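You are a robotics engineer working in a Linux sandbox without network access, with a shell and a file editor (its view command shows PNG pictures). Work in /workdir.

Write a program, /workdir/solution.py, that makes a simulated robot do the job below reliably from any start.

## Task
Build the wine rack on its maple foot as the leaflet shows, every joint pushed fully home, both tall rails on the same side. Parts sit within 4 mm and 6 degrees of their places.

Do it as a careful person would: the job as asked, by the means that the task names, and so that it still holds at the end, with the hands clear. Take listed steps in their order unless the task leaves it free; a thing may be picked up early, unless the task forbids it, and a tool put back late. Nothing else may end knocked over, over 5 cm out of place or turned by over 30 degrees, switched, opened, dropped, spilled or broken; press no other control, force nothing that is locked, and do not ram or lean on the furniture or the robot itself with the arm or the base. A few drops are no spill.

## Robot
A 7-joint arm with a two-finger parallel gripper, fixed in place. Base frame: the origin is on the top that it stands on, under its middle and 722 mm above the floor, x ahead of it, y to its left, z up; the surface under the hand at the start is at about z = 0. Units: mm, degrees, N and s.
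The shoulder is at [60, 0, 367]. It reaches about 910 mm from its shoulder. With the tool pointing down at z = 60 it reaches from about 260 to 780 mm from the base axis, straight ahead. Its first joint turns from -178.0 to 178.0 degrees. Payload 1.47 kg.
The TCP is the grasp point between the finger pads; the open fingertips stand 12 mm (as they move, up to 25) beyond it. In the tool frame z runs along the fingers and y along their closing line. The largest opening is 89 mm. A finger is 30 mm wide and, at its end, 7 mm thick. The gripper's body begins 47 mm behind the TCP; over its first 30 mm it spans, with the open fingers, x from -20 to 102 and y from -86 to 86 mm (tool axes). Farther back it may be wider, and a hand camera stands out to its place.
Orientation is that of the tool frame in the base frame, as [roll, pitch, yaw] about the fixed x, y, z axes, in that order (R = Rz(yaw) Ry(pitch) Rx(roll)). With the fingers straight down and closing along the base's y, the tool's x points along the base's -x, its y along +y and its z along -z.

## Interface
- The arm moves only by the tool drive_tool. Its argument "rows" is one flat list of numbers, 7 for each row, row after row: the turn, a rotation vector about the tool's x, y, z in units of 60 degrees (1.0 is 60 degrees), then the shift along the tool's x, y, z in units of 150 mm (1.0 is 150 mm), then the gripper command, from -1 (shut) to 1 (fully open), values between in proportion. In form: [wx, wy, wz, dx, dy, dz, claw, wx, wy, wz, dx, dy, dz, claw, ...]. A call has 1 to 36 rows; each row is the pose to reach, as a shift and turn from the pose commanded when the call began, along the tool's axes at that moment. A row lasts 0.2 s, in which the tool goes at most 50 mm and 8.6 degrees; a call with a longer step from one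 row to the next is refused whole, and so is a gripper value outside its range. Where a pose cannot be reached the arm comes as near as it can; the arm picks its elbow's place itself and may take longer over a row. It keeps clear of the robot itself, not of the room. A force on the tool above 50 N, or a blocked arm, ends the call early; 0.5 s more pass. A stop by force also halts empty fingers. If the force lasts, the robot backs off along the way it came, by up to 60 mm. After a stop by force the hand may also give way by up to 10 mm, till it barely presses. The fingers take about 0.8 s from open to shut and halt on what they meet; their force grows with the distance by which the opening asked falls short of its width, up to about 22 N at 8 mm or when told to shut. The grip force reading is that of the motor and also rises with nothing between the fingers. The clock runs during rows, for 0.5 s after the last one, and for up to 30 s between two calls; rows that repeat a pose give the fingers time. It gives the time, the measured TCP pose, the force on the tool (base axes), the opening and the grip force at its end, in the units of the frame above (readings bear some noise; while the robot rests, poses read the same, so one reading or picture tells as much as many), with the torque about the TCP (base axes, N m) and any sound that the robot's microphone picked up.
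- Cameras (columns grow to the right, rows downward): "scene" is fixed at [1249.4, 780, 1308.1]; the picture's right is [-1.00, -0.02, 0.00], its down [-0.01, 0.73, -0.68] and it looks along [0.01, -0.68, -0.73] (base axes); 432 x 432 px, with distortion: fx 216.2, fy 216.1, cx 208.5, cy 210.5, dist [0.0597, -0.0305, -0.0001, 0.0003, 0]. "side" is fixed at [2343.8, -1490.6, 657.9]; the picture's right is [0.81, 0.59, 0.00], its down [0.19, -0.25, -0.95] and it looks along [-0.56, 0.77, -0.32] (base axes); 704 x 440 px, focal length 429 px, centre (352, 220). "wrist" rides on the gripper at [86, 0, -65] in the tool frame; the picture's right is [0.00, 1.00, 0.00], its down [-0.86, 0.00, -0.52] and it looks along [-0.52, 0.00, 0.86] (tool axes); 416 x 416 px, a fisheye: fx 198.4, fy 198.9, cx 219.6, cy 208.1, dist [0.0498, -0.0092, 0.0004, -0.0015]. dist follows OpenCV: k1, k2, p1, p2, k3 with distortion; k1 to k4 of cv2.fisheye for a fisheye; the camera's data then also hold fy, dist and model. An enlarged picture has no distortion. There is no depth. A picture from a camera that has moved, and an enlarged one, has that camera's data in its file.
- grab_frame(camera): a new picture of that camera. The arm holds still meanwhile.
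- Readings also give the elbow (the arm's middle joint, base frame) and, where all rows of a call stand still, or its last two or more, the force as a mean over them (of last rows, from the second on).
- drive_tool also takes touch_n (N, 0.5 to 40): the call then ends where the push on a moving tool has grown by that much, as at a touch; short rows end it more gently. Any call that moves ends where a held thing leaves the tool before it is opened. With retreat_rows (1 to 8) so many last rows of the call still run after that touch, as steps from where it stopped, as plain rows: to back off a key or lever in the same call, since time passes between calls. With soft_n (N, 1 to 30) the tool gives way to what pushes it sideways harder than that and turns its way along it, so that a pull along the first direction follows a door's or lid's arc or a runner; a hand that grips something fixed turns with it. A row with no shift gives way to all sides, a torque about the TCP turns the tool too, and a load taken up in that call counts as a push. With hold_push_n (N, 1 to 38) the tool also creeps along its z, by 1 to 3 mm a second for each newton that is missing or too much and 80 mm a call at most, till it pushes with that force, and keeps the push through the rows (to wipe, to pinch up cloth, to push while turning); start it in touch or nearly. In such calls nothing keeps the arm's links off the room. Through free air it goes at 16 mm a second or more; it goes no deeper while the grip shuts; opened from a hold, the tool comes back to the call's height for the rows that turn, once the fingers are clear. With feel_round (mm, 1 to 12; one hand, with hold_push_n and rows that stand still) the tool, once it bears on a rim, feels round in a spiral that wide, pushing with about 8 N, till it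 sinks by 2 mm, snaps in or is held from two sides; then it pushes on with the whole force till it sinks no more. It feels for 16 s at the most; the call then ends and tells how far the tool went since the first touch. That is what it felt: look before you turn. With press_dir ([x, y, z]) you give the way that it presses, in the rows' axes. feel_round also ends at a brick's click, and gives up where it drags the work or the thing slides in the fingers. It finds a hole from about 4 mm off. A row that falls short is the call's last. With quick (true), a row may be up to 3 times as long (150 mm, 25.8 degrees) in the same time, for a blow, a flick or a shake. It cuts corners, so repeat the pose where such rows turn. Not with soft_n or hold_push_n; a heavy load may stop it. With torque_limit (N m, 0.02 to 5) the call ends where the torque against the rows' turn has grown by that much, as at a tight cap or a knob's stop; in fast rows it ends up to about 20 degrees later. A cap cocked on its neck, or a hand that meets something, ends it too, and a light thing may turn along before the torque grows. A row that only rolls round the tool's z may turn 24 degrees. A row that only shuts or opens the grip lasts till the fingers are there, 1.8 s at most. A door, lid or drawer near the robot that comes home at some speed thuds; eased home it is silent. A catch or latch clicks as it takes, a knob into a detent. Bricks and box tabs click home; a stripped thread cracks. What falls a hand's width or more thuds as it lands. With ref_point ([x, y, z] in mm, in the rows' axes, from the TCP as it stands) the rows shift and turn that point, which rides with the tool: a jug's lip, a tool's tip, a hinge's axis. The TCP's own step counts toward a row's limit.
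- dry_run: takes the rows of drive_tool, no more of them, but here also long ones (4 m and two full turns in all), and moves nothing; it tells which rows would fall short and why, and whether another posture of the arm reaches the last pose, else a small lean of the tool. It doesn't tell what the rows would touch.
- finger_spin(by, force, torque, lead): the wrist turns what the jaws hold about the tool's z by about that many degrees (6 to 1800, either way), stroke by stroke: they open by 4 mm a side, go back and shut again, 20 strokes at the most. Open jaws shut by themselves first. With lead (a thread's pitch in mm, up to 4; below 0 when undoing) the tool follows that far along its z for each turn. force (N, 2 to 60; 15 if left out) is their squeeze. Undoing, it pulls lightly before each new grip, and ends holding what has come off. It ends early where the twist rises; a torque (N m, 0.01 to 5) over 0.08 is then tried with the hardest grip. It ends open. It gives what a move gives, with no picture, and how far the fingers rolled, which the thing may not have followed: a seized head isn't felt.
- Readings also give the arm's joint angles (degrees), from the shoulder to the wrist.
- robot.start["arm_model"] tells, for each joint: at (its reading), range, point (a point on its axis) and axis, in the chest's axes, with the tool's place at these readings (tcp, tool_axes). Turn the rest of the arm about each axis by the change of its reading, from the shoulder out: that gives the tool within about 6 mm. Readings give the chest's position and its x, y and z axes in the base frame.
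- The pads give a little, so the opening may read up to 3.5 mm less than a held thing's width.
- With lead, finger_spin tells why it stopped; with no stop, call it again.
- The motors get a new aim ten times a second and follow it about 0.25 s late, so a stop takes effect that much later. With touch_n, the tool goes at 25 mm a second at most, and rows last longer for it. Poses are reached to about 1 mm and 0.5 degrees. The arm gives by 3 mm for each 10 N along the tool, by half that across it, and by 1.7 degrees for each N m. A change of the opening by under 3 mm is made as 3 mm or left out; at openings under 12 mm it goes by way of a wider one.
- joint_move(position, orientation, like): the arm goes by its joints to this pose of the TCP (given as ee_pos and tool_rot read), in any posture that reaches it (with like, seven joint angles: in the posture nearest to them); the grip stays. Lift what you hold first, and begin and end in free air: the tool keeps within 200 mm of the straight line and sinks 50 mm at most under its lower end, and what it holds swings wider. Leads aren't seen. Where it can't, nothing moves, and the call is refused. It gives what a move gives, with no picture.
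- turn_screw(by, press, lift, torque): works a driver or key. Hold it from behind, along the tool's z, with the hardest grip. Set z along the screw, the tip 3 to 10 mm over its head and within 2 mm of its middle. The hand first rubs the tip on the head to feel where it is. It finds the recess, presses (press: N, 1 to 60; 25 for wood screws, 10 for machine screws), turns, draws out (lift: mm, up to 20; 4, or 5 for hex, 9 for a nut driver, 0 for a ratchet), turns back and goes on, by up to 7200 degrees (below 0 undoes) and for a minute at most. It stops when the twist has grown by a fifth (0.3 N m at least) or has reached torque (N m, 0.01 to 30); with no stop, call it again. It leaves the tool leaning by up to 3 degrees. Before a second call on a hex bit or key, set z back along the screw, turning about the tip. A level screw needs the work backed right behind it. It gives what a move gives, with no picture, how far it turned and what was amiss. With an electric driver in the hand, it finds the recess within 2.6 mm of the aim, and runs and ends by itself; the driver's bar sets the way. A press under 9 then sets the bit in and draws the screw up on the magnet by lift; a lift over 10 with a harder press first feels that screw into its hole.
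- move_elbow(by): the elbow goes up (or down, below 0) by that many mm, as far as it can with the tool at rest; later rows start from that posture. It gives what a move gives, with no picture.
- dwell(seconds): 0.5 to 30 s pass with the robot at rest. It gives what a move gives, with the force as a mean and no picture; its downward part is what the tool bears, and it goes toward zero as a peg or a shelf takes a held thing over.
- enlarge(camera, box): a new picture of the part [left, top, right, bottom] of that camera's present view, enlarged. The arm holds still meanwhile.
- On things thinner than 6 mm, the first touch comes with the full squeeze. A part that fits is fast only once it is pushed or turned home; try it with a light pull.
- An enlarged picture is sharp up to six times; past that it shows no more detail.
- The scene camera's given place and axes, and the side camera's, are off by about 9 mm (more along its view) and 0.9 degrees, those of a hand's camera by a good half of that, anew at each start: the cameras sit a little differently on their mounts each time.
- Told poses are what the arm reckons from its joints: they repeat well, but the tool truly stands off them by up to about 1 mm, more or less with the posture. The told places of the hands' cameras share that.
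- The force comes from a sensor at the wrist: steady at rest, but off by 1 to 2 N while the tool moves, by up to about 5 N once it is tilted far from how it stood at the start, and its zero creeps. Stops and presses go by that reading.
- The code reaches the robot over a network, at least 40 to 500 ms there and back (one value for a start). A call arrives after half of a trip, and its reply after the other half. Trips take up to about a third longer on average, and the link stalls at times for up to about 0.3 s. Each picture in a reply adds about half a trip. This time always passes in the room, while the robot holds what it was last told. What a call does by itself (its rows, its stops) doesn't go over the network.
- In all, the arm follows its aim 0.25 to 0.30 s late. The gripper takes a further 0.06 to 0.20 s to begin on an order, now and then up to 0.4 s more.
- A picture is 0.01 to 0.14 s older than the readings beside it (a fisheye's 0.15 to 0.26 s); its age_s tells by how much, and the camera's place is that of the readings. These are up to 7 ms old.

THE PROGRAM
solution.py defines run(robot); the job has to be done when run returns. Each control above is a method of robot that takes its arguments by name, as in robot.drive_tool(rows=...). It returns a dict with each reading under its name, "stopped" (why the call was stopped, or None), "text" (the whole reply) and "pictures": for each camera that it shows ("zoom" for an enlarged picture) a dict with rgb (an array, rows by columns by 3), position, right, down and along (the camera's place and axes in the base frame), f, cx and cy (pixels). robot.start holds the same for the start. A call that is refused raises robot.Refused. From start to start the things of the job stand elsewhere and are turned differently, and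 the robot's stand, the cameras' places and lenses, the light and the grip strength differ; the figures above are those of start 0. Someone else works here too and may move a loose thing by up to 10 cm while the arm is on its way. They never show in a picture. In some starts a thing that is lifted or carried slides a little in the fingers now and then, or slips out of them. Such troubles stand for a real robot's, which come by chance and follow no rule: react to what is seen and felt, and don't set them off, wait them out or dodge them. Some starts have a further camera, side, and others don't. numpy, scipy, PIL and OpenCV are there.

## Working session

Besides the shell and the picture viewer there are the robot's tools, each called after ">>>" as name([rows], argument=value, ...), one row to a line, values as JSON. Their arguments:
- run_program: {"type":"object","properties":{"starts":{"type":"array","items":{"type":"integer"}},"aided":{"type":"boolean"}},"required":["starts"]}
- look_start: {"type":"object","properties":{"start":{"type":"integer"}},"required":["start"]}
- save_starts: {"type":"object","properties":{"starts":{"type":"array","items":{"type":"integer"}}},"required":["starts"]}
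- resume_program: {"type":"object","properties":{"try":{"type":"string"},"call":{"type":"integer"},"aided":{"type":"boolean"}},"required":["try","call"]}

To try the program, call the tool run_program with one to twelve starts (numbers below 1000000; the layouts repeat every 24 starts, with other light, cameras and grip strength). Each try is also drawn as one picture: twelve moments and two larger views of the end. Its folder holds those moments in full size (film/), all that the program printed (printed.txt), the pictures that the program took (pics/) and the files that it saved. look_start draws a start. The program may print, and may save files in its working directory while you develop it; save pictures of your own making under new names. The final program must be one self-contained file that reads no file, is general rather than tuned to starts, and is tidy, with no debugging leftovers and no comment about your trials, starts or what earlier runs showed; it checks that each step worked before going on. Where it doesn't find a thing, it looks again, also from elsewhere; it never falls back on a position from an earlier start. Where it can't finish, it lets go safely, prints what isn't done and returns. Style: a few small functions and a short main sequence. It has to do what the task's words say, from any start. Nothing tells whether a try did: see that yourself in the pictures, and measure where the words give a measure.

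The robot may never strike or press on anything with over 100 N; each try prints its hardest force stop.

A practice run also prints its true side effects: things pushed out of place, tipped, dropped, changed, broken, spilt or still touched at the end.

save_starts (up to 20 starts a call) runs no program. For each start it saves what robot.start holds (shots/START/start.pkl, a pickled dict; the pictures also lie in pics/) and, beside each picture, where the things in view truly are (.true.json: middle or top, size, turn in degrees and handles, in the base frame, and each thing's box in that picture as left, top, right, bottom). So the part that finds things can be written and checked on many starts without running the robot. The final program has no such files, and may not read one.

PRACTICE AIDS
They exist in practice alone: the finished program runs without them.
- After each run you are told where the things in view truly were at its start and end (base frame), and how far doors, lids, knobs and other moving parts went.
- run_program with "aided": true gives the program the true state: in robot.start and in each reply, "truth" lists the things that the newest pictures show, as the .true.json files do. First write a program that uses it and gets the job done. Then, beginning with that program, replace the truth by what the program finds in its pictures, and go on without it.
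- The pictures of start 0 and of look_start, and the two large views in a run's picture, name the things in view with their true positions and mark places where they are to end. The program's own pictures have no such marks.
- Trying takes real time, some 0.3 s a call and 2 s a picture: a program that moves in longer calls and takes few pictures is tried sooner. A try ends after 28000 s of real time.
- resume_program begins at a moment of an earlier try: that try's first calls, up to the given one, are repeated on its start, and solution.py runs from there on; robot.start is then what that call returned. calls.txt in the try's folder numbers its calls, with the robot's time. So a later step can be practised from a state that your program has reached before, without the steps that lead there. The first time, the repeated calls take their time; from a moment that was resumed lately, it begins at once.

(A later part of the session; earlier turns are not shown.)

>>> run_program(starts=[3057,3067,3068,3069,3070,3071,3072,3073,3074,3075,3076,3077])

```text
start 3057: the program ran to its end; ended at 831 s after 522 calls; force stops 0; side effects: none; picture: runs/093_start3057/film.png
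truly, at the start (base frame, mm): tall notched rail middle [375.0, -585.0, 45.0], turned 180.0 degrees; low scalloped rail middle [375.0, -641.0, 35.0], turned -180.0 degrees; notched maple runner middle [375.0, -200.0, 25.0], turned 90.0 degrees; tall notched rail middle [375.0, -697.0, 45.0], turned 180.0 degrees; low scalloped rail middle [375.0, -753.0, 35.0], turned -180.0 degrees; notched maple runner middle [352.0, -155.0, 25.0], turned 90.0 degrees; turned walnut post middle [480.0, -22.0, 89.0], turned 90.0 degrees; red finial middle [505.0, -246.0, 27.0], turned 166.0 degrees; turned walnut post middle [410.0, -22.0, 89.0], turned 90.0 degrees; turned walnut post middle [340.0, -22.0, 89.0], turned 90.0 degrees; red finial middle [498.0, -159.0, 27.0], turned -89.0 degrees; turned walnut post middle [270.0, -22.0, 89.0], turned 90.0 degrees
truly, at the end (base frame, mm): tall notched rail middle [404.0, -390.0, 45.0], turned 90.0 degrees; low scalloped rail middle [285.0, -389.0, 35.0], turned 90.0 degrees; notched maple runner middle [344.0, -519.0, 146.0], turned 90.0 degrees; tall notched rail middle [405.0, -389.0, 166.0], turned -90.0 degrees; low scalloped rail middle [285.0, -389.0, 156.0], turned -90.0 degrees; notched maple runner middle [345.0, -259.0, 146.0], turned 90.0 degrees; turned walnut post middle [437.0, -520.0, 97.0], turned 31.0 degrees; red finial middle [437.0, -519.0, 174.0], turned -163.0 degrees; turned walnut post middle [438.0, -260.0, 97.0], turned 60.0 degrees; red finial middle [252.0, -519.0, 174.0], turned 38.0 degrees; turned walnut post middle [251.0, -519.0, 97.0], turned 15.0 degrees; turned walnut post middle [252.0, -259.0, 97.0], turned 31.0 degrees; red finial middle [252.0, -259.0, 174.0], turned 83.0 degrees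; maple rack foot middle [344.0, -389.0, 25.0], turned 90.0 degrees; wine rack parts board middle [375.0, -390.0, 15.0], turned 90.0 degrees
The rack is built.

start 3067: the program ran to its end; ended at 822 s after 568 calls; force stops 0; side effects: none; picture: runs/093_start3067/film.png
truly, at the start (base frame, mm): tall notched rail middle [375.0, -535.0, 45.0], turned 180.0 degrees; low scalloped rail middle [375.0, -591.0, 35.0], turned 180.0 degrees; notched maple runner middle [375.0, -150.0, 25.0], turned 90.0 degrees; tall notched rail middle [375.0, -647.0, 45.0], turned 180.0 degrees; low scalloped rail middle [375.0, -703.0, 35.0], turned 180.0 degrees; notched maple runner middle [554.0, -146.0, 13.0], turned 178.0 degrees; turned walnut post middle [480.0, 28.0, 89.0], turned 90.0 degrees; red finial middle [510.0, -323.0, 27.0], turned -134.0 degrees; turned walnut post middle [410.0, 28.0, 89.0], turned 90.0 degrees; red finial middle [266.0, -86.0, 27.0], turned 87.0 degrees; turned walnut post middle [340.0, 28.0, 89.0], turned 90.0 degrees; red finial middle [450.0, -64.0, 27.0], turned 40.0 degrees; turned walnut post middle [270.0, 28.0, 89.0], turned 90.0 degrees; red finial middle [459.0, -114.0, 27.0], turned 180.0 degrees; maple rack foot middle [345.0, -340.0, 25.0], turned 90.0 degrees; wine rack parts board middle [375.0, -340.0, 15.0], turned 90.0 degrees
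truly, at the end (base frame, mm): tall notched rail middle [404.0, -338.0, 45.0], turned 90.0 degrees; low scalloped rail middle [284.0, -338.0, 35.0], turned 90.0 degrees; notched maple runner middle [344.0, -208.0, 146.0], turned -90.0 degrees; tall notched rail middle [404.0, -338.0, 166.0], turned 90.0 degrees; low scalloped rail middle [284.0, -338.0, 156.0], turned -90.0 degrees; notched maple runner middle [344.0, -468.0, 146.0], turned -90.0 degrees; turned walnut post middle [437.0, -468.0, 97.0], turned 46.0 degrees; red finial middle [438.0, -468.0, 174.0], turned -120.0 degrees; turned walnut post middle [437.0, -208.0, 97.0], turned 60.0 degrees; red finial middle [252.0, -208.0, 174.0], turned 73.0 degrees; turned walnut post middle [251.0, -468.0, 97.0], turned 15.0 degrees; red finial middle [252.0, -468.0, 174.0], turned 41.0 degrees; turned walnut post middle [251.0, -208.0, 97.0], turned 31.0 degrees; red finial middle [437.0, -207.0, 174.0], turned -179.0 degrees; maple rack foot middle [344.0, -338.0, 25.0], turned 90.0 degrees; wine rack parts board middle [375.0, -340.0, 15.0], turned 90.0 degrees
Trying again: a finial is not in the fingers
The rack is built.

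start 3068: the program ran to its end; ended at 1690 s after 1086 calls; force stops 0; side effects: none; picture: runs/093_start3068/film.png
truly, at the start (base frame, mm): tall notched rail middle [375.0, -585.0, 45.0], turned 180.0 degrees; low scalloped rail middle [375.0, -641.0, 35.0], turned 180.0 degrees; notched maple runner middle [375.0, -200.0, 25.0], turned 90.0 degrees; tall notched rail middle [375.0, -697.0, 45.0], turned 180.0 degrees; low scalloped rail middle [375.0, -753.0, 35.0], turned 180.0 degrees; notched maple runner middle [430.0, -82.0, 25.0], turned -80.0 degrees; turned walnut post middle [480.0, -22.0, 89.0], turned 90.0 degrees; red finial middle [534.0, -148.0, 27.0], turned 120.0 degrees; turned walnut post middle [410.0, -22.0, 89.0], turned 90.0 degrees; red finial middle [356.0, 24.0, 15.0], turned 0.0 degrees; turned walnut post middle [340.0, -22.0, 89.0], turned 90.0 degrees; red finial middle [532.0, -218.0, 27.0], turned -154.0 degrees; turned walnut post middle [270.0, -22.0, 89.0], turned 90.0 degrees; red finial middle [183.0, -11.0, 12.0], turned -64.0 degrees; wine rack leaflet middle [25.0, -350.0, 133.0], turned 77.0 degrees; maple rack foot middle [345.0, -390.0, 25.0], turned 90.0 degrees
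truly, at the end (base frame, mm): tall notched rail middle [401.0, -394.0, 45.0], turned 92.0 degrees; low scalloped rail middle [281.0, -399.0, 35.0], turned 92.0 degrees; notched maple runner middle [348.0, -527.0, 146.0], turned 92.0 degrees; tall notched rail middle [406.0, -396.0, 168.0], turned -89.0 degrees; low scalloped rail middle [375.0, -669.0, 35.0], turned -180.0 degrees; notched maple runner middle [342.0, -266.0, 154.0], turned -89.0 degrees; turned walnut post middle [440.0, -523.0, 97.0], turned 34.0 degrees; red finial middle [534.0, -148.0, 27.0], turned 120.0 degrees; turned walnut post middle [433.0, -264.0, 97.0], turned 58.0 degrees; red finial middle [356.0, 24.0, 15.0], turned 0.0 degrees; turned walnut post middle [254.0, -530.0, 97.0], turned 13.0 degrees; red finial middle [532.0, -218.0, 27.0], turned -154.0 degrees; turned walnut post middle [247.0, -270.0, 113.0], turned 34.0 degrees; red finial middle [183.0, -11.0, 12.0], turned -64.0 degrees; maple rack foot middle [341.0, -396.0, 25.0], turned 92.0 degrees; wine rack parts board middle [375.0, -390.0, 15.0], turned 90.0 degrees
Trying again: a low rail does not sit in the fingers as it should
Trying again: the arm was stopped on its way: the arm was blocked (forearm on something outside); the commanded pose is now the measured one
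Trying again: the rack is not where it was
Trying again: the rack is not where it was
Trying again: a low rail has turned in the fingers
Trying again: a low rail is not in the fingers
Trying again: a low rail has turned in the fingers
Trying again: a low rail has turned in the fingers
Trying again: the rack is not where it was
Trying again: the rack is not where it was
Trying again: the rack is not where it was
Not fitted: 1 x low rail, 4 x finial

start 3069: the program ran to its end; ended at 1184 s after 686 calls; force stops 0; side effects: none; picture: runs/093_start3069/film.png
truly, at the start (base frame, mm): tall notched rail middle [375.0, -585.0, 45.0], turned 180.0 degrees; low scalloped rail middle [375.0, -641.0, 35.0], turned 180.0 degrees; notched maple runner middle [375.0, -200.0, 25.0], turned 90.0 degrees; tall notched rail middle [375.0, -697.0, 45.0], turned 180.0 degrees; low scalloped rail middle [375.0, -753.0, 35.0], turned 180.0 degrees; notched maple runner middle [375.0, -143.0, 25.0], turned 90.0 degrees; turned walnut post middle [480.0, -22.0, 89.0], turned 90.0 degrees; red finial middle [221.0, -161.0, 27.0], turned 0.0 degrees; turned walnut post middle [410.0, -22.0, 89.0], turned 90.0 degrees; red finial middle [525.0, -161.0, 27.0], turned -150.0 degrees; turned walnut post middle [340.0, -22.0, 89.0], turned 90.0 degrees; red finial middle [160.0, -110.0, 12.0], turned 165.0 degrees; turned walnut post middle [270.0, -22.0, 89.0], turned 90.0 degrees; red finial middle [344.0, -97.0, 27.0], turned -164.0 degrees
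truly, at the end (base frame, mm): tall notched rail middle [403.0, -389.0, 45.0], turned 90.0 degrees; low scalloped rail middle [283.0, -389.0, 35.0], turned 90.0 degrees; notched maple runner middle [343.0, -519.0, 146.0], turned 90.0 degrees; tall notched rail middle [404.0, -389.0, 166.0], turned -90.0 degrees; low scalloped rail middle [284.0, -389.0, 156.0], turned -90.0 degrees; notched maple runner middle [344.0, -259.0, 146.0], turned -90.0 degrees; turned walnut post middle [436.0, -519.0, 97.0], turned 31.0 degrees; red finial middle [437.0, -259.0, 174.0], turned 1.0 degrees; turned walnut post middle [437.0, -259.0, 97.0], turned 59.0 degrees; red finial middle [436.0, -519.0, 174.0], turned -148.0 degrees; turned walnut post middle [250.0, -518.0, 97.0], turned 14.0 degrees; red finial middle [251.0, -258.0, 174.0], turned 166.0 degrees; turned walnut post middle [251.0, -259.0, 97.0], turned 45.0 degrees; red finial middle [251.0, -518.0, 174.0], turned -164.0 degrees; maple rack foot middle [343.0, -389.0, 25.0], turned 90.0 degrees; wine rack parts board middle [375.0, -390.0, 15.0], turned 90.0 degrees
Trying again: a runner is not where it was
The rack is built.

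start 3070: the program ran to its end; ended at 913 s after 597 calls; force stops 0; side effects: none; picture: runs/093_start3070/film.png
truly, at the start (base frame, mm): tall notched rail middle [375.0, -585.0, 45.0], turned 180.0 degrees; low scalloped rail middle [375.0, -641.0, 35.0], turned 180.0 degrees; notched maple runner middle [375.0, -200.0, 25.0], turned 90.0 degrees; tall notched rail middle [375.0, -697.0, 45.0], turned 180.0 degrees; low scalloped rail middle [375.0, -753.0, 35.0], turned 180.0 degrees; notched maple runner middle [375.0, -143.0, 25.0], turned 90.0 degrees; turned walnut post middle [480.0, -22.0, 89.0], turned 90.0 degrees; red finial middle [216.0, -102.0, 27.0], turned 173.0 degrees; turned walnut post middle [410.0, -22.0, 89.0], turned 90.0 degrees; red finial middle [126.0, -198.0, 12.0], turned 105.0 degrees; turned walnut post middle [340.0, -22.0, 89.0], turned 90.0 degrees; red finial middle [506.0, -245.0, 27.0], turned 87.0 degrees; turned walnut post middle [270.0, -22.0, 89.0], turned 90.0 degrees; red finial middle [421.0, -82.0, 27.0], turned -22.0 degrees; wine rack leaflet middle [82.0, -488.0, 133.0], turned 86.0 degrees; maple rack foot middle [345.0, -390.0, 25.0], turned 90.0 degrees
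truly, at the end (base frame, mm): tall notched rail middle [404.0, -389.0, 45.0], turned 90.0 degrees; low scalloped rail middle [284.0, -389.0, 35.0], turned 90.0 degrees; notched maple runner middle [344.0, -520.0, 146.0], turned 90.0 degrees; tall notched rail middle [404.0, -390.0, 166.0], turned -90.0 degrees; low scalloped rail middle [284.0, -389.0, 156.0], turned -90.0 degrees; notched maple runner middle [345.0, -259.0, 146.0], turned 90.0 degrees; turned walnut post middle [437.0, -520.0, 97.0], turned 39.0 degrees; red finial middle [252.0, -258.0, 174.0], turned 171.0 degrees; turned walnut post middle [438.0, -260.0, 97.0], turned 60.0 degrees; red finial middle [437.0, -520.0, 174.0], turned -117.0 degrees; turned walnut post middle [251.0, -519.0, 97.0], turned 15.0 degrees; red finial middle [438.0, -260.0, 174.0], turned 97.0 degrees; turned walnut post middle [252.0, -259.0, 97.0], turned 32.0 degrees; red finial middle [251.0, -519.0, 174.0], turned -24.0 degrees; maple rack foot middle [344.0, -389.0, 25.0], turned 90.0 degrees; wine rack parts board middle [375.0, -390.0, 15.0], turned 90.0 degrees
Trying again: a finial has turned in the fingers
The rack is built.

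start 3071: the program ran to its end; ended at 757 s after 524 calls; force stops 0; side effects: none; picture: runs/093_start3071/film.png
truly, at the start (base frame, mm): tall notched rail middle [375.0, -535.0, 45.0], turned 180.0 degrees; low scalloped rail middle [375.0, -591.0, 35.0], turned 180.0 degrees; notched maple runner middle [375.0, -150.0, 25.0], turned 90.0 degrees; tall notched rail middle [375.0, -647.0, 45.0], turned 180.0 degrees; low scalloped rail middle [375.0, -703.0, 35.0], turned 180.0 degrees; notched maple runner middle [375.0, -93.0, 25.0], turned 90.0 degrees; turned walnut post middle [480.0, 28.0, 89.0], turned 90.0 degrees; red finial middle [507.0, -227.0, 27.0], turned -144.0 degrees; turned walnut post middle [410.0, 28.0, 89.0], turned 90.0 degrees; turned walnut post middle [340.0, 28.0, 89.0], turned 90.0 degrees; red finial middle [456.0, -51.0, 27.0], turned -172.0 degrees; turned walnut post middle [270.0, 28.0, 89.0], turned 90.0 degrees; red finial middle [499.0, -23.0, 27.0], turned 48.0 degrees; wine rack parts board middle [375.0, -340.0, 15.0], turned 90.0 degrees; maple rack foot middle [345.0, -340.0, 25.0], turned 90.0 degrees
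truly, at the end (base frame, mm): tall notched rail middle [404.0, -339.0, 45.0], turned 90.0 degrees; low scalloped rail middle [284.0, -339.0, 35.0], turned 90.0 degrees; notched maple runner middle [344.0, -468.0, 146.0], turned 90.0 degrees; tall notched rail middle [404.0, -338.0, 166.0], turned 90.0 degrees; low scalloped rail middle [284.0, -339.0, 156.0], turned -90.0 degrees; notched maple runner middle [344.0, -209.0, 146.0], turned 90.0 degrees; turned walnut post middle [437.0, -469.0, 97.0], turned 45.0 degrees; red finial middle [437.0, -209.0, 174.0], turned -143.0 degrees; turned walnut post middle [437.0, -209.0, 97.0], turned 59.0 degrees; red finial middle [437.0, -468.0, 174.0], turned 63.0 degrees; turned walnut post middle [251.0, -468.0, 97.0], turned 15.0 degrees; red finial middle [251.0, -469.0, 174.0], turned -173.0 degrees; turned walnut post middle [251.0, -208.0, 97.0], turned 31.0 degrees; red finial middle [251.0, -209.0, 174.0], turned -58.0 degrees; maple rack foot middle [344.0, -339.0, 25.0], turned 90.0 degrees; wine rack parts board middle [375.0, -340.0, 15.0], turned 90.0 degrees
The rack is built.

start 3072: the program ran to its end; ended at 817 s after 561 calls; force stops 0; side effects: none; picture: runs/093_start3072/film.png
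truly, at the start (base frame, mm): tall notched rail middle [375.0, -585.0, 45.0], turned 180.0 degrees; low scalloped rail middle [375.0, -641.0, 35.0], turned 180.0 degrees; notched maple runner middle [346.0, -203.0, 25.0], turned -91.0 degrees; tall notched rail middle [375.0, -697.0, 45.0], turned 180.0 degrees; low scalloped rail middle [375.0, -753.0, 35.0], turned 180.0 degrees; notched maple runner middle [375.0, -143.0, 25.0], turned 90.0 degrees; turned walnut post middle [480.0, -22.0, 89.0], turned 90.0 degrees; red finial middle [249.0, -63.0, 27.0], turned 15.0 degrees; turned walnut post middle [410.0, -22.0, 89.0], turned 90.0 degrees; red finial middle [526.0, -158.0, 27.0], turned -174.0 degrees; turned walnut post middle [340.0, -22.0, 89.0], turned 90.0 degrees; red finial middle [455.0, -85.0, 27.0], turned 143.0 degrees; turned walnut post middle [270.0, -22.0, 89.0], turned 90.0 degrees; red finial middle [156.0, -116.0, 12.0], turned 25.0 degrees; maple rack foot middle [345.0, -390.0, 25.0], turned 90.0 degrees; wine rack parts board middle [375.0, -390.0, 15.0], turned 90.0 degrees
truly, at the end (base frame, mm): tall notched rail middle [405.0, -390.0, 45.0], turned 90.0 degrees; low scalloped rail middle [284.0, -389.0, 35.0], turned 90.0 degrees; notched maple runner middle [345.0, -519.0, 146.0], turned -90.0 degrees; tall notched rail middle [405.0, -389.0, 166.0], turned -90.0 degrees; low scalloped rail middle [285.0, -389.0, 156.0], turned -90.0 degrees; notched maple runner middle [345.0, -259.0, 146.0], turned 90.0 degrees; turned walnut post middle [438.0, -520.0, 97.0], turned 32.0 degrees; red finial middle [252.0, -519.0, 174.0], turned -46.0 degrees; turned walnut post middle [438.0, -259.0, 97.0], turned 60.0 degrees; red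 finial middle [438.0, -520.0, 174.0], turned -174.0 degrees; turned walnut post middle [252.0, -519.0, 97.0], turned 13.0 degrees; red finial middle [438.0, -259.0, 174.0], turned 144.0 degrees; turned walnut post middle [252.0, -259.0, 97.0], turned 31.0 degrees; red finial middle [253.0, -259.0, 174.0], turned 151.0 degrees; maple rack foot middle [345.0, -389.0, 25.0], turned 90.0 degrees; wine rack parts board middle [375.0, -390.0, 15.0], turned 90.0 degrees
Trying again: a runner is not where it was
The rack is built.

start 3073: the program ran to its end; ended at 1023 s after 543 calls; force stops 0; side effects: none; picture: runs/093_start3073/film.png
truly, at the start (base frame, mm): tall notched rail middle [679.0, -148.0, 45.0], turned -135.0 degrees; low scalloped rail middle [755.0, -185.0, 35.0], turned -135.0 degrees; notched maple runner middle [587.0, 159.0, 25.0], turned -143.0 degrees; tall notched rail middle [758.0, -228.0, 45.0], turned -135.0 degrees; low scalloped rail middle [798.0, -267.0, 35.0], turned -135.0 degrees; notched maple runner middle [365.0, 99.0, 25.0], turned 125.0 degrees; turned walnut post middle [355.0, 324.0, 89.0], turned 135.0 degrees; red finial middle [440.0, 287.0, 27.0], turned 121.0 degrees; turned walnut post middle [305.0, 274.0, 89.0], turned 135.0 degrees; red finial middle [247.0, 153.0, 27.0], turned 56.0 degrees; turned walnut post middle [256.0, 225.0, 89.0], turned 135.0 degrees; red finial middle [300.0, 180.0, 27.0], turned 135.0 degrees; turned walnut post middle [206.0, 175.0, 89.0], turned 135.0 degrees; red finial middle [274.0, 105.0, 27.0], turned 53.0 degrees; wine rack leaflet middle [324.0, -303.0, 133.0], turned 129.0 degrees; maple rack foot middle [520.0, -32.0, 25.0], turned 135.0 degrees
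truly, at the end (base frame, mm): tall notched rail middle [560.0, 12.0, 45.0], turned 135.0 degrees; low scalloped rail middle [475.0, -72.0, 35.0], turned -45.0 degrees; notched maple runner middle [610.0, -122.0, 146.0], turned -45.0 degrees; tall notched rail middle [561.0, 12.0, 166.0], turned -45.0 degrees; low scalloped rail middle [475.0, -72.0, 156.0], turned -45.0 degrees; notched maple runner middle [427.0, 62.0, 146.0], turned 135.0 degrees; turned walnut post middle [675.0, -57.0, 97.0], turned 91.0 degrees; red finial middle [676.0, -57.0, 174.0], turned 122.0 degrees; turned walnut post middle [493.0, 128.0, 97.0], turned 77.0 degrees; red finial middle [361.0, -3.0, 174.0], turned -34.0 degrees; turned walnut post middle [543.0, -188.0, 97.0], turned 77.0 degrees; red finial middle [493.0, 128.0, 174.0], turned 137.0 degrees; turned walnut post middle [361.0, -3.0, 97.0], turned 90.0 degrees; red finial middle [544.0, -187.0, 174.0], turned 37.0 degrees; maple rack foot middle [518.0, -30.0, 25.0], turned 135.0 degrees; wine rack parts board middle [541.0, -11.0, 15.0], turned 135.0 degrees
Trying again: the arm was stopped on its way: the held thing left the tool; the commanded pose is now the measured one
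The rack is built.

start 3074: the program ran to its end; ended at 706 s after 502 calls; force stops 0; side effects: none; picture: runs/093_start3074/film.png
truly, at the start (base frame, mm): tall notched rail middle [375.0, -585.0, 45.0], turned 180.0 degrees; low scalloped rail middle [375.0, -641.0, 35.0], turned 180.0 degrees; notched maple runner middle [375.0, -200.0, 25.0], turned 90.0 degrees; tall notched rail middle [375.0, -697.0, 45.0], turned 180.0 degrees; low scalloped rail middle [375.0, -753.0, 35.0], turned 180.0 degrees; notched maple runner middle [375.0, -143.0, 25.0], turned 90.0 degrees; turned walnut post middle [480.0, -22.0, 89.0], turned 90.0 degrees; red finial middle [522.0, -10.0, 27.0], turned -174.0 degrees; turned walnut post middle [410.0, -22.0, 89.0], turned 90.0 degrees; red finial middle [239.0, -179.0, 27.0], turned 2.0 degrees; turned walnut post middle [340.0, -22.0, 89.0], turned 90.0 degrees; red finial middle [386.0, -71.0, 27.0], turned 140.0 degrees; turned walnut post middle [270.0, -22.0, 89.0], turned 90.0 degrees; red finial middle [281.0, 22.0, 15.0], turned -147.0 degrees; wine rack leaflet middle [3.0, -417.0, 133.0], turned 101.0 degrees; maple rack foot middle [345.0, -390.0, 25.0], turned 90.0 degrees
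truly, at the end (base frame, mm): tall notched rail middle [404.0, -389.0, 45.0], turned 90.0 degrees; low scalloped rail middle [285.0, -389.0, 35.0], turned 90.0 degrees; notched maple runner middle [345.0, -519.0, 146.0], turned 90.0 degrees; tall notched rail middle [405.0, -389.0, 166.0], turned -90.0 degrees; low scalloped rail middle [285.0, -389.0, 156.0], turned -90.0 degrees; notched maple runner middle [345.0, -259.0, 146.0], turned 90.0 degrees; turned walnut post middle [438.0, -519.0, 97.0], turned 31.0 degrees; red finial middle [252.0, -519.0, 174.0], turned 173.0 degrees; turned walnut post middle [438.0, -259.0, 97.0], turned 60.0 degrees; red finial middle [438.0, -259.0, 174.0], turned -15.0 degrees; turned walnut post middle [252.0, -519.0, 97.0], turned 13.0 degrees; red finial middle [438.0, -519.0, 174.0], turned 142.0 degrees; turned walnut post middle [253.0, -259.0, 97.0], turned 31.0 degrees; red finial middle [253.0, -259.0, 174.0], turned -87.0 degrees; maple rack foot middle [345.0, -389.0, 25.0], turned 90.0 degrees; wine rack parts board middle [375.0, -390.0, 15.0], turned 90.0 degrees
The rack is built.

start 3075: the program ran to its end; ended at 719 s after 491 calls; force stops 0; side effects: none; picture: runs/093_start3075/film.png
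truly, at the start (base frame, mm): tall notched rail middle [679.0, -148.0, 45.0], turned -135.0 degrees; low scalloped rail middle [718.0, -188.0, 35.0], turned -135.0 degrees; notched maple runner middle [588.0, 147.0, 25.0], turned -145.0 degrees; tall notched rail middle [758.0, -228.0, 45.0], turned -135.0 degrees; low scalloped rail middle [798.0, -267.0, 35.0], turned -135.0 degrees; notched maple runner middle [366.0, 164.0, 25.0], turned 135.0 degrees; turned walnut post middle [355.0, 324.0, 89.0], turned 135.0 degrees; red finial middle [474.0, 184.0, 27.0], turned 138.0 degrees; turned walnut post middle [305.0, 274.0, 89.0], turned 135.0 degrees; red finial middle [376.0, 369.0, 27.0], turned 160.0 degrees; turned walnut post middle [256.0, 225.0, 89.0], turned 135.0 degrees; red finial middle [269.0, 53.0, 27.0], turned 178.0 degrees; turned walnut post middle [206.0, 175.0, 89.0], turned 135.0 degrees; red finial middle [259.0, 155.0, 27.0], turned -8.0 degrees; maple rack foot middle [520.0, -32.0, 25.0], turned 135.0 degrees; wine rack parts board middle [541.0, -11.0, 15.0], turned 135.0 degrees
truly, at the end (base frame, mm): tall notched rail middle [562.0, 11.0, 45.0], turned 135.0 degrees; low scalloped rail middle [477.0, -73.0, 35.0], turned 135.0 degrees; notched maple runner middle [612.0, -123.0, 146.0], turned -45.0 degrees; tall notched rail middle [562.0, 11.0, 166.0], turned -45.0 degrees; low scalloped rail middle [477.0, -74.0, 156.0], turned -45.0 degrees; notched maple runner middle [428.0, 61.0, 146.0], turned 135.0 degrees; turned walnut post middle [677.0, -57.0, 97.0], turned 90.0 degrees; red finial middle [677.0, -57.0, 174.0], turned 110.0 degrees; turned walnut post middle [493.0, 126.0, 97.0], turned 104.0 degrees; red finial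 middle [493.0, 127.0, 174.0], turned 143.0 degrees; turned walnut post middle [546.0, -189.0, 97.0], turned 77.0 degrees; red finial middle [546.0, -189.0, 174.0], turned 165.0 degrees; turned walnut post middle [362.0, -5.0, 97.0], turned 91.0 degrees; red finial middle [362.0, -5.0, 174.0], turned -39.0 degrees; maple rack foot middle [519.0, -31.0, 25.0], turned 135.0 degrees; wine rack parts board middle [541.0, -11.0, 15.0], turned 135.0 degrees
The rack is built.

start 3076: the program ran to its end; ended at 947 s after 489 calls; force stops 0; side effects: none; picture: runs/093_start3076/film.png
truly, at the start (base frame, mm): tall notched rail middle [375.0, -585.0, 45.0], turned 180.0 degrees; low scalloped rail middle [375.0, -641.0, 35.0], turned -180.0 degrees; notched maple runner middle [375.0, -200.0, 25.0], turned 90.0 degrees; tall notched rail middle [375.0, -697.0, 45.0], turned 180.0 degrees; low scalloped rail middle [375.0, -753.0, 35.0], turned -180.0 degrees; notched maple runner middle [375.0, -143.0, 25.0], turned 90.0 degrees; turned walnut post middle [480.0, -22.0, 89.0], turned 90.0 degrees; red finial middle [496.0, -352.0, 27.0], turned -47.0 degrees; turned walnut post middle [410.0, -22.0, 89.0], turned 90.0 degrees; red finial middle [547.0, -11.0, 15.0], turned 22.0 degrees; turned walnut post middle [340.0, -22.0, 89.0], turned 90.0 degrees; red finial middle [518.0, -171.0, 27.0], turned -25.0 degrees; turned walnut post middle [270.0, -22.0, 89.0], turned 90.0 degrees; red finial middle [220.0, -142.0, 27.0], turned 41.0 degrees; maple rack foot middle [345.0, -390.0, 25.0], turned 90.0 degrees; wine rack parts board middle [375.0, -390.0, 15.0], turned 90.0 degrees
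truly, at the end (base frame, mm): tall notched rail middle [405.0, -388.0, 45.0], turned 90.0 degrees; low scalloped rail middle [285.0, -388.0, 35.0], turned 90.0 degrees; notched maple runner middle [346.0, -518.0, 146.0], turned 90.0 degrees; tall notched rail middle [405.0, -388.0, 166.0], turned -90.0 degrees; low scalloped rail middle [285.0, -389.0, 156.0], turned -90.0 degrees; notched maple runner middle [345.0, -258.0, 146.0], turned 90.0 degrees; turned walnut post middle [439.0, -518.0, 97.0], turned 31.0 degrees; red finial middle [439.0, -518.0, 174.0], turned -16.0 degrees; turned walnut post middle [437.0, -258.0, 97.0], turned 60.0 degrees; red finial middle [254.0, -519.0, 174.0], turned 21.0 degrees; turned walnut post middle [253.0, -519.0, 97.0], turned 12.0 degrees; red finial middle [438.0, -258.0, 174.0], turned -29.0 degrees; turned walnut post middle [252.0, -258.0, 97.0], turned 31.0 degrees; red finial middle [252.0, -258.0, 174.0], turned 41.0 degrees; maple rack foot middle [345.0, -388.0, 25.0], turned 90.0 degrees; wine rack parts board middle [375.0, -390.0, 15.0], turned 90.0 degrees
The rack is built.

start 3077: the program ran to its end; ended at 752 s after 520 calls; force stops 0; side effects: none; picture: runs/093_start3077/film.png
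truly, at the start (base frame, mm): tall notched rail middle [608.0, -78.0, 45.0], turned -135.0 degrees; low scalloped rail middle [648.0, -117.0, 35.0], turned -135.0 degrees; notched maple runner middle [336.0, 195.0, 25.0], turned 135.0 degrees; tall notched rail middle [687.0, -157.0, 45.0], turned -135.0 degrees; low scalloped rail middle [727.0, -196.0, 35.0], turned -135.0 degrees; notched maple runner middle [295.0, 235.0, 25.0], turned 135.0 degrees; turned walnut post middle [284.0, 395.0, 89.0], turned 135.0 degrees; red finial middle [505.0, 226.0, 27.0], turned 180.0 degrees; turned walnut post middle [235.0, 345.0, 89.0], turned 135.0 degrees; red finial middle [312.0, 430.0, 27.0], turned -68.0 degrees; turned walnut post middle [185.0, 296.0, 89.0], turned 135.0 degrees; red finial middle [457.0, 255.0, 27.0], turned -15.0 degrees; turned walnut post middle [136.0, 246.0, 89.0], turned 135.0 degrees; red finial middle [419.0, 337.0, 27.0], turned 86.0 degrees; maple rack foot middle [449.0, 39.0, 25.0], turned 135.0 degrees; wine rack parts board middle [470.0, 60.0, 15.0], turned 135.0 degrees
truly, at the end (base frame, mm): tall notched rail middle [490.0, 81.0, 45.0], turned 135.0 degrees; low scalloped rail middle [405.0, -4.0, 35.0], turned -45.0 degrees; notched maple runner middle [539.0, -53.0, 146.0], turned -45.0 degrees; tall notched rail middle [489.0, 81.0, 166.0], turned -45.0 degrees; low scalloped rail middle [405.0, -4.0, 156.0], turned -45.0 degrees; notched maple runner middle [355.0, 130.0, 146.0], turned 135.0 degrees; turned walnut post middle [605.0, 13.0, 97.0], turned 77.0 degrees; red finial middle [605.0, 13.0, 174.0], turned -178.0 degrees; turned walnut post middle [421.0, 196.0, 97.0], turned 105.0 degrees; red finial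 middle [289.0, 65.0, 174.0], turned 151.0 degrees; turned walnut post middle [473.0, -119.0, 97.0], turned 59.0 degrees; red finial middle [421.0, 196.0, 174.0], turned 1.0 degrees; turned walnut post middle [289.0, 65.0, 97.0], turned 75.0 degrees; red finial middle [473.0, -119.0, 174.0], turned 55.0 degrees; maple rack foot middle [447.0, 39.0, 25.0], turned 135.0 degrees; wine rack parts board middle [470.0, 60.0, 15.0], turned 135.0 degrees
The rack is built.
```

```bash
cd /workdir; ls; cd dev; cat lg.sh; cat sm.sh; ./sm.sh 093
```

```text
dev
pics
runs
shots
solution.py
start0
#!/bin/bash
# lg.sh RUN FROM TO : condensed log
grep -v "^lifted\|^gentle\|^swarm\|^  fit" /workdir/runs/$1/log.txt | sed 's/  */ /g; s/\[ /[/g; s/; the commanded.*one//' | cut -c1-${4:-150} | sed -n "${2:-1},${3:-9999}p" | cat -n
#!/bin/bash
# summary of a run's logs
for d in /workdir/runs/$1_start*; do echo "== ${d##*/}"; grep "^strayed False\|^strayed None\|REFUSED\|TROUBLE\|^-----\|^back away" $d/log.txt | sed 's/  */ /g; s/\[ /[/g; s/; the commanded.*one//' | cut -c1-${2:-100}; awk '$1=="====="{k=$2} ($1=="down"&&$2>4)||($1=="pushed"&&$2>2.5){print k,$1,$2}' $d/log.txt | tr '\n' ';'; done
== 093_start3057
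finial down 12.49;== 093_start3067
TROUBLE 706.5 [-77. 252. 84.] a finial is not in the fingers
== 093_start3068
TROUBLE 540.5 [-61. -43. 261.] a low rail does not sit in the fingers as it should
TROUBLE 640.4 [-177. -169. 328.] the arm was stopped on its way: the arm was blocked (forearm on som
TROUBLE 744.5 [-60. 2. 245.] the rack is not where it was
TROUBLE 844.3 [-60. 2. 245.] the rack is not where it was
TROUBLE 977.4 [-60. 3. 253.] a low rail has turned in the fingers
strayed None [-28. -1. 20. 148. -1. 40. -6.] [-8. -0. -0. 148. -2. 40. -6.]
TROUBLE 1084.4 [22. 309. 101.] a low rail is not in the fingers
TROUBLE 1197.1 [-59. 4. 253.] a low rail has turned in the fingers
TROUBLE 1332.2 [-58. 6. 244.] a low rail has turned in the fingers
TROUBLE 1442.6 [-57. 6. 245.] the rack is not where it was
TROUBLE 1557.6 [-56. 6. 244.] the rack is not where it was
TROUBLE 1661.8 [-57. -40. 246.] the rack is not where it was
== 093_start3069
TROUBLE 483.7 [43. 246. 85.] a runner is not where it was
----- finial [179. 229. 16.] True [0. 0. -27.5 -0. -0. 15. ] 40 55 0 40 55 0 539.7
----- finial [-124. 229. 16.] True [-0.6 -0.16 -31.15 2.62 -19.89 14.85] 40 55 0 40 55 0 588.1
----- drag runner [40.74 176.77 54.83 73.69 128.3 -23.23] [75.29 196.93 54.83] 0 619.5
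----- finial [-2. 293. 16.] True [0. 0. -27.5 -0. -0. 15. ] 40 55 0 40 55 0 692.6
----- runner [78. 191. 13.] True [-55. 0. -28.5 0. 0. -180. ] 40 55 0 34 55 0 742.3
----- finial [-187. 280. -0.] False [-19.72 2.17 -15.37 73.58 48.96 42.62] 46 55 0 46 55 0 1078.8
== 093_start3070
----- finial [-220. 192. -0.] False [-19.4 1.65 -20.02 -71.87 24.88 -154.56] 37 55 -28 35 55 28 208.
TROUBLE 702.3 [94. 130. 218.] a finial has turned in the fingers
== 093_start3071
----- finial [-155. 167. -0.] False [-19.15 -0.25 -15.66 130.39 19.15 91.78] 49 35 0 39 55 0 198.1
strayed None [-13. -2. 20. 153. -44. 29. -55.] [7. -2. -0. 153. -45. 30. -54.]
== 093_start3072
TROUBLE 412.3 [43. 247. 85.] a runner is not where it was
----- finial [-189. 274. -0.] False [-19.72 -1.14 -16.89 -28.37 58.38 -16.41] 39 55 0 51 55 0 728.7
== 093_start3073
TROUBLE 347.3 [94. 271. 191.] the arm was stopped on its way: the held thing left the tool
== 093_start3074
finial down 12.58;== 093_start3075
== 093_start3076
== 093_start3077
finial down 12.14;
```

```bash
cd /workdir/dev; ls ../*093* | head -50; ./lg.sh 093_start3068 0 2000 220 | head -200
```

```text
ls: cannot access '../*093*': No such file or directory
sed: -e expression #1, char 7: invalid usage of line address 0
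```

```bash
cd /workdir/dev; ./lg.sh 093_start3068 1 2000 200 | grep -n "TROUBLE\|=====" | head -60; ls ../runs/093_start3068; ls ../runs/093_start3068/film
```

```text
23:    23	===== tall rail [30. -195. 33.] True [-0. -0. -55.1 -0. -0. 0. ] 28 55 0 28 55 0 85.5
33:    33	===== low rail [31. -251. 24.] True [-0. 0. -43.5 0. 0. -0. ] 28 55 0 28 55 0 161.4
43:    43	===== post [135. 367. 77.] True [0. 0. -139.5 -0. -0. 0. ] 26 55 0 26 55 0 202.8
51:    51	===== post [65. 367. 78.] True [0. 0. -139.5 -0. -0. 0. ] 26 35 0 26 55 0 245.9
59:    59	===== post [-5. 367. 77.] True [2.19 0. -143.72 -0. -30. 0. ] 26 55 0 26 55 0 286.6
67:    67	===== post [-76. 368. 77.] True [2.19 0. -143.72 0. -30. -0. ] 26 55 0 26 55 0 327.5
75:    75	===== runner [30. 189. 13.] True [0. 0. -28.5 0. -0. -0. ] 40 55 0 40 55 0 369.0
83:    83	===== runner [85. 307. 13.] True [-0.56 0. -31.55 -0. -15. 0. ] 40 55 0 40 55 0 412.0
91:    91	===== tall rail [30. -307. 34.] True [0.56 -1.8 -58. 23.36 9.3 177.44] 28 55 0 28 55 0 449.0
102:   102	===== low rail [31. -362. 24.] True [-44.81 -5.03 -54.54 -16.07 31.78 -4.61] 32 55 0 32 55 0 502.6
110:   110	TROUBLE 540.5 [-61. -43. 261.] a low rail does not sit in the fingers as it should
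119:   119	===== low rail [30. -277. 24.] True [0.56 0. -38.55 -0. 15. 0. ] 28 55 0 28 55 0 598.3
122:   122	TROUBLE 640.4 [-177. -169. 328.] the arm was stopped on its way: the arm was blocked (forearm on something outside)
131:   131	===== low rail [29. 308. 23.] True [-0.56 0. -38.55 0. -15. -0. ] 28 55 0 28 55 0 703.9
137:   137	TROUBLE 744.5 [-60. 2. 245.] the rack is not where it was
146:   146	===== low rail [30. 308. 23.] True [-0.56 0. -38.55 -0. -15. 0. ] 28 55 0 28 55 0 802.1
152:   152	TROUBLE 844.3 [-60. 2. 245.] the rack is not where it was
161:   161	===== low rail [29. 323. 24.] True [-0.56 0. -46.55 -0. -15. -0. ] 28 55 0 28 55 0 911.3
179:   179	TROUBLE 977.4 [-60. 3. 253.] a low rail has turned in the fingers
189:   189	===== low rail [29. 307. 24.] True [0.56 -0. -46.55 -0. 15. -0. ] 28 55 0 28 55 0 1047.5
192:   192	TROUBLE 1084.4 [22. 309. 101.] a low rail is not in the fingers
200:   200	===== low rail [29. 308. 24.] True [-0.56 0. -46.55 -0. -15. -0. ] 28 55 0 28 55 0 1129.8
218:   218	TROUBLE 1197.1 [-59. 4. 253.] a low rail has turned in the fingers
227:   227	===== low rail [29. 307. 24.] True [-0.56 1.8 -38.4 5.97 -14.99 -0.79] 28 55 0 28 55 0 1259.0
245:   245	TROUBLE 1332.2 [-58. 6. 244.] a low rail has turned in the fingers
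254:   254	===== low rail [30. 308. 24.] True [-0.56 1.8 -38.4 -23.36 -9.3 177.44] 28 55 0 28 55 0 1388.5
260:   260	TROUBLE 1442.6 [-57. 6. 245.] the rack is not where it was
269:   269	===== low rail [30. 308. 23.] True [-0.56 1.8 -38.4 -23.36 -9.3 177.44] 28 55 0 28 55 0 1501.9
275:   275	TROUBLE 1557.6 [-56. 6. 244.] the rack is not where it was
284:   284	===== low rail [32. -278. 23.] True [-45.73 1.83 -39.52 5.81 34.97 1.83] 28 55 0 28 55 0 1612.5
290:   290	TROUBLE 1661.8 [-57. -40. 246.] the rack is not where it was
0085.5_fit.pkl
0085.5_survey.pkl
0124.6_inspect.pkl
0139.7_measure.pkl
0161.4_fit.pkl
0161.4_verify.pkl
0168.2_inspect.pkl
0183.4_measure.pkl
0202.8_fit.pkl
0202.8_verify.pkl
0212.6_inspect.pkl
0231.1_measure.pkl
0245.9_fit.pkl
0245.9_verify.pkl
0256.6_inspect.pkl
0272.3_measure.pkl
0286.6_fit.pkl
0286.6_verify.pkl
0294.3_inspect.pkl
0314.1_measure.pkl
0327.5_fit.pkl
0327.5_verify.pkl
0339.4_inspect.pkl
0354.6_measure.pkl
0369.0_fit.pkl
0369.0_verify.pkl
0379.0_inspect.pkl
0397.8_measure.pkl
0412.0_fit.pkl
0412.0_verify.pkl
0420.6_inspect.pkl
0435.3_measure.pkl
0449.0_fit.pkl
0449.0_verify.pkl
0461.5_inspect.pkl
0479.4_measure.pkl
0502.6_fit.pkl
0502.6_verify.pkl
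0512.9_inspect.pkl
0532.2_measure.pkl
0540.5_measure.pkl
0598.3_fit.pkl
0598.3_survey.pkl
0624.8_inspect.pkl
0703.9_fit.pkl
0703.9_survey.pkl
0728.0_inspect.pkl
0744.5_measure.pkl
0802.1_fit.pkl
0802.1_survey.pkl
0827.2_inspect.pkl
0844.3_measure.pkl
0911.3_fit.pkl
0911.3_survey.pkl
0934.9_inspect.pkl
0951.3_measure.pkl
0960.0_measure.pkl
0968.8_measure.pkl
0977.4_measure.pkl
1047.5_fit.pkl
1047.5_survey.pkl
1073.2_inspect.pkl
1129.8_fit.pkl
1129.8_survey.pkl
1155.4_inspect.pkl
1171.7_measure.pkl
1180.0_measure.pkl
1188.6_measure.pkl
1197.1_measure.pkl
1259.0_fit.pkl
1259.0_survey.pkl
1288.3_inspect.pkl
1305.7_measure.pkl
1314.0_measure.pkl
1323.5_measure.pkl
1332.2_measure.pkl
1388.5_fit.pkl
1388.5_survey.pkl
1416.6_inspect.pkl
1442.6_measure.pkl
1501.9_fit.pkl
1501.9_survey.pkl
1529.9_inspect.pkl
1557.6_measure.pkl
1612.5_fit.pkl
1612.5_survey.pkl
1644.6_inspect.pkl
1661.8_measure.pkl
calls.txt
film
film.png
log.txt
pics
printed.txt
solution.py
00_0s.png
01_53s.png
02_119s.png
03_187s.png
04_263s.png
05_407s.png
06_558s.png
07_824s.png
08_981s.png
09_1214s.png
10_1427s.png
11_1690s.png
```

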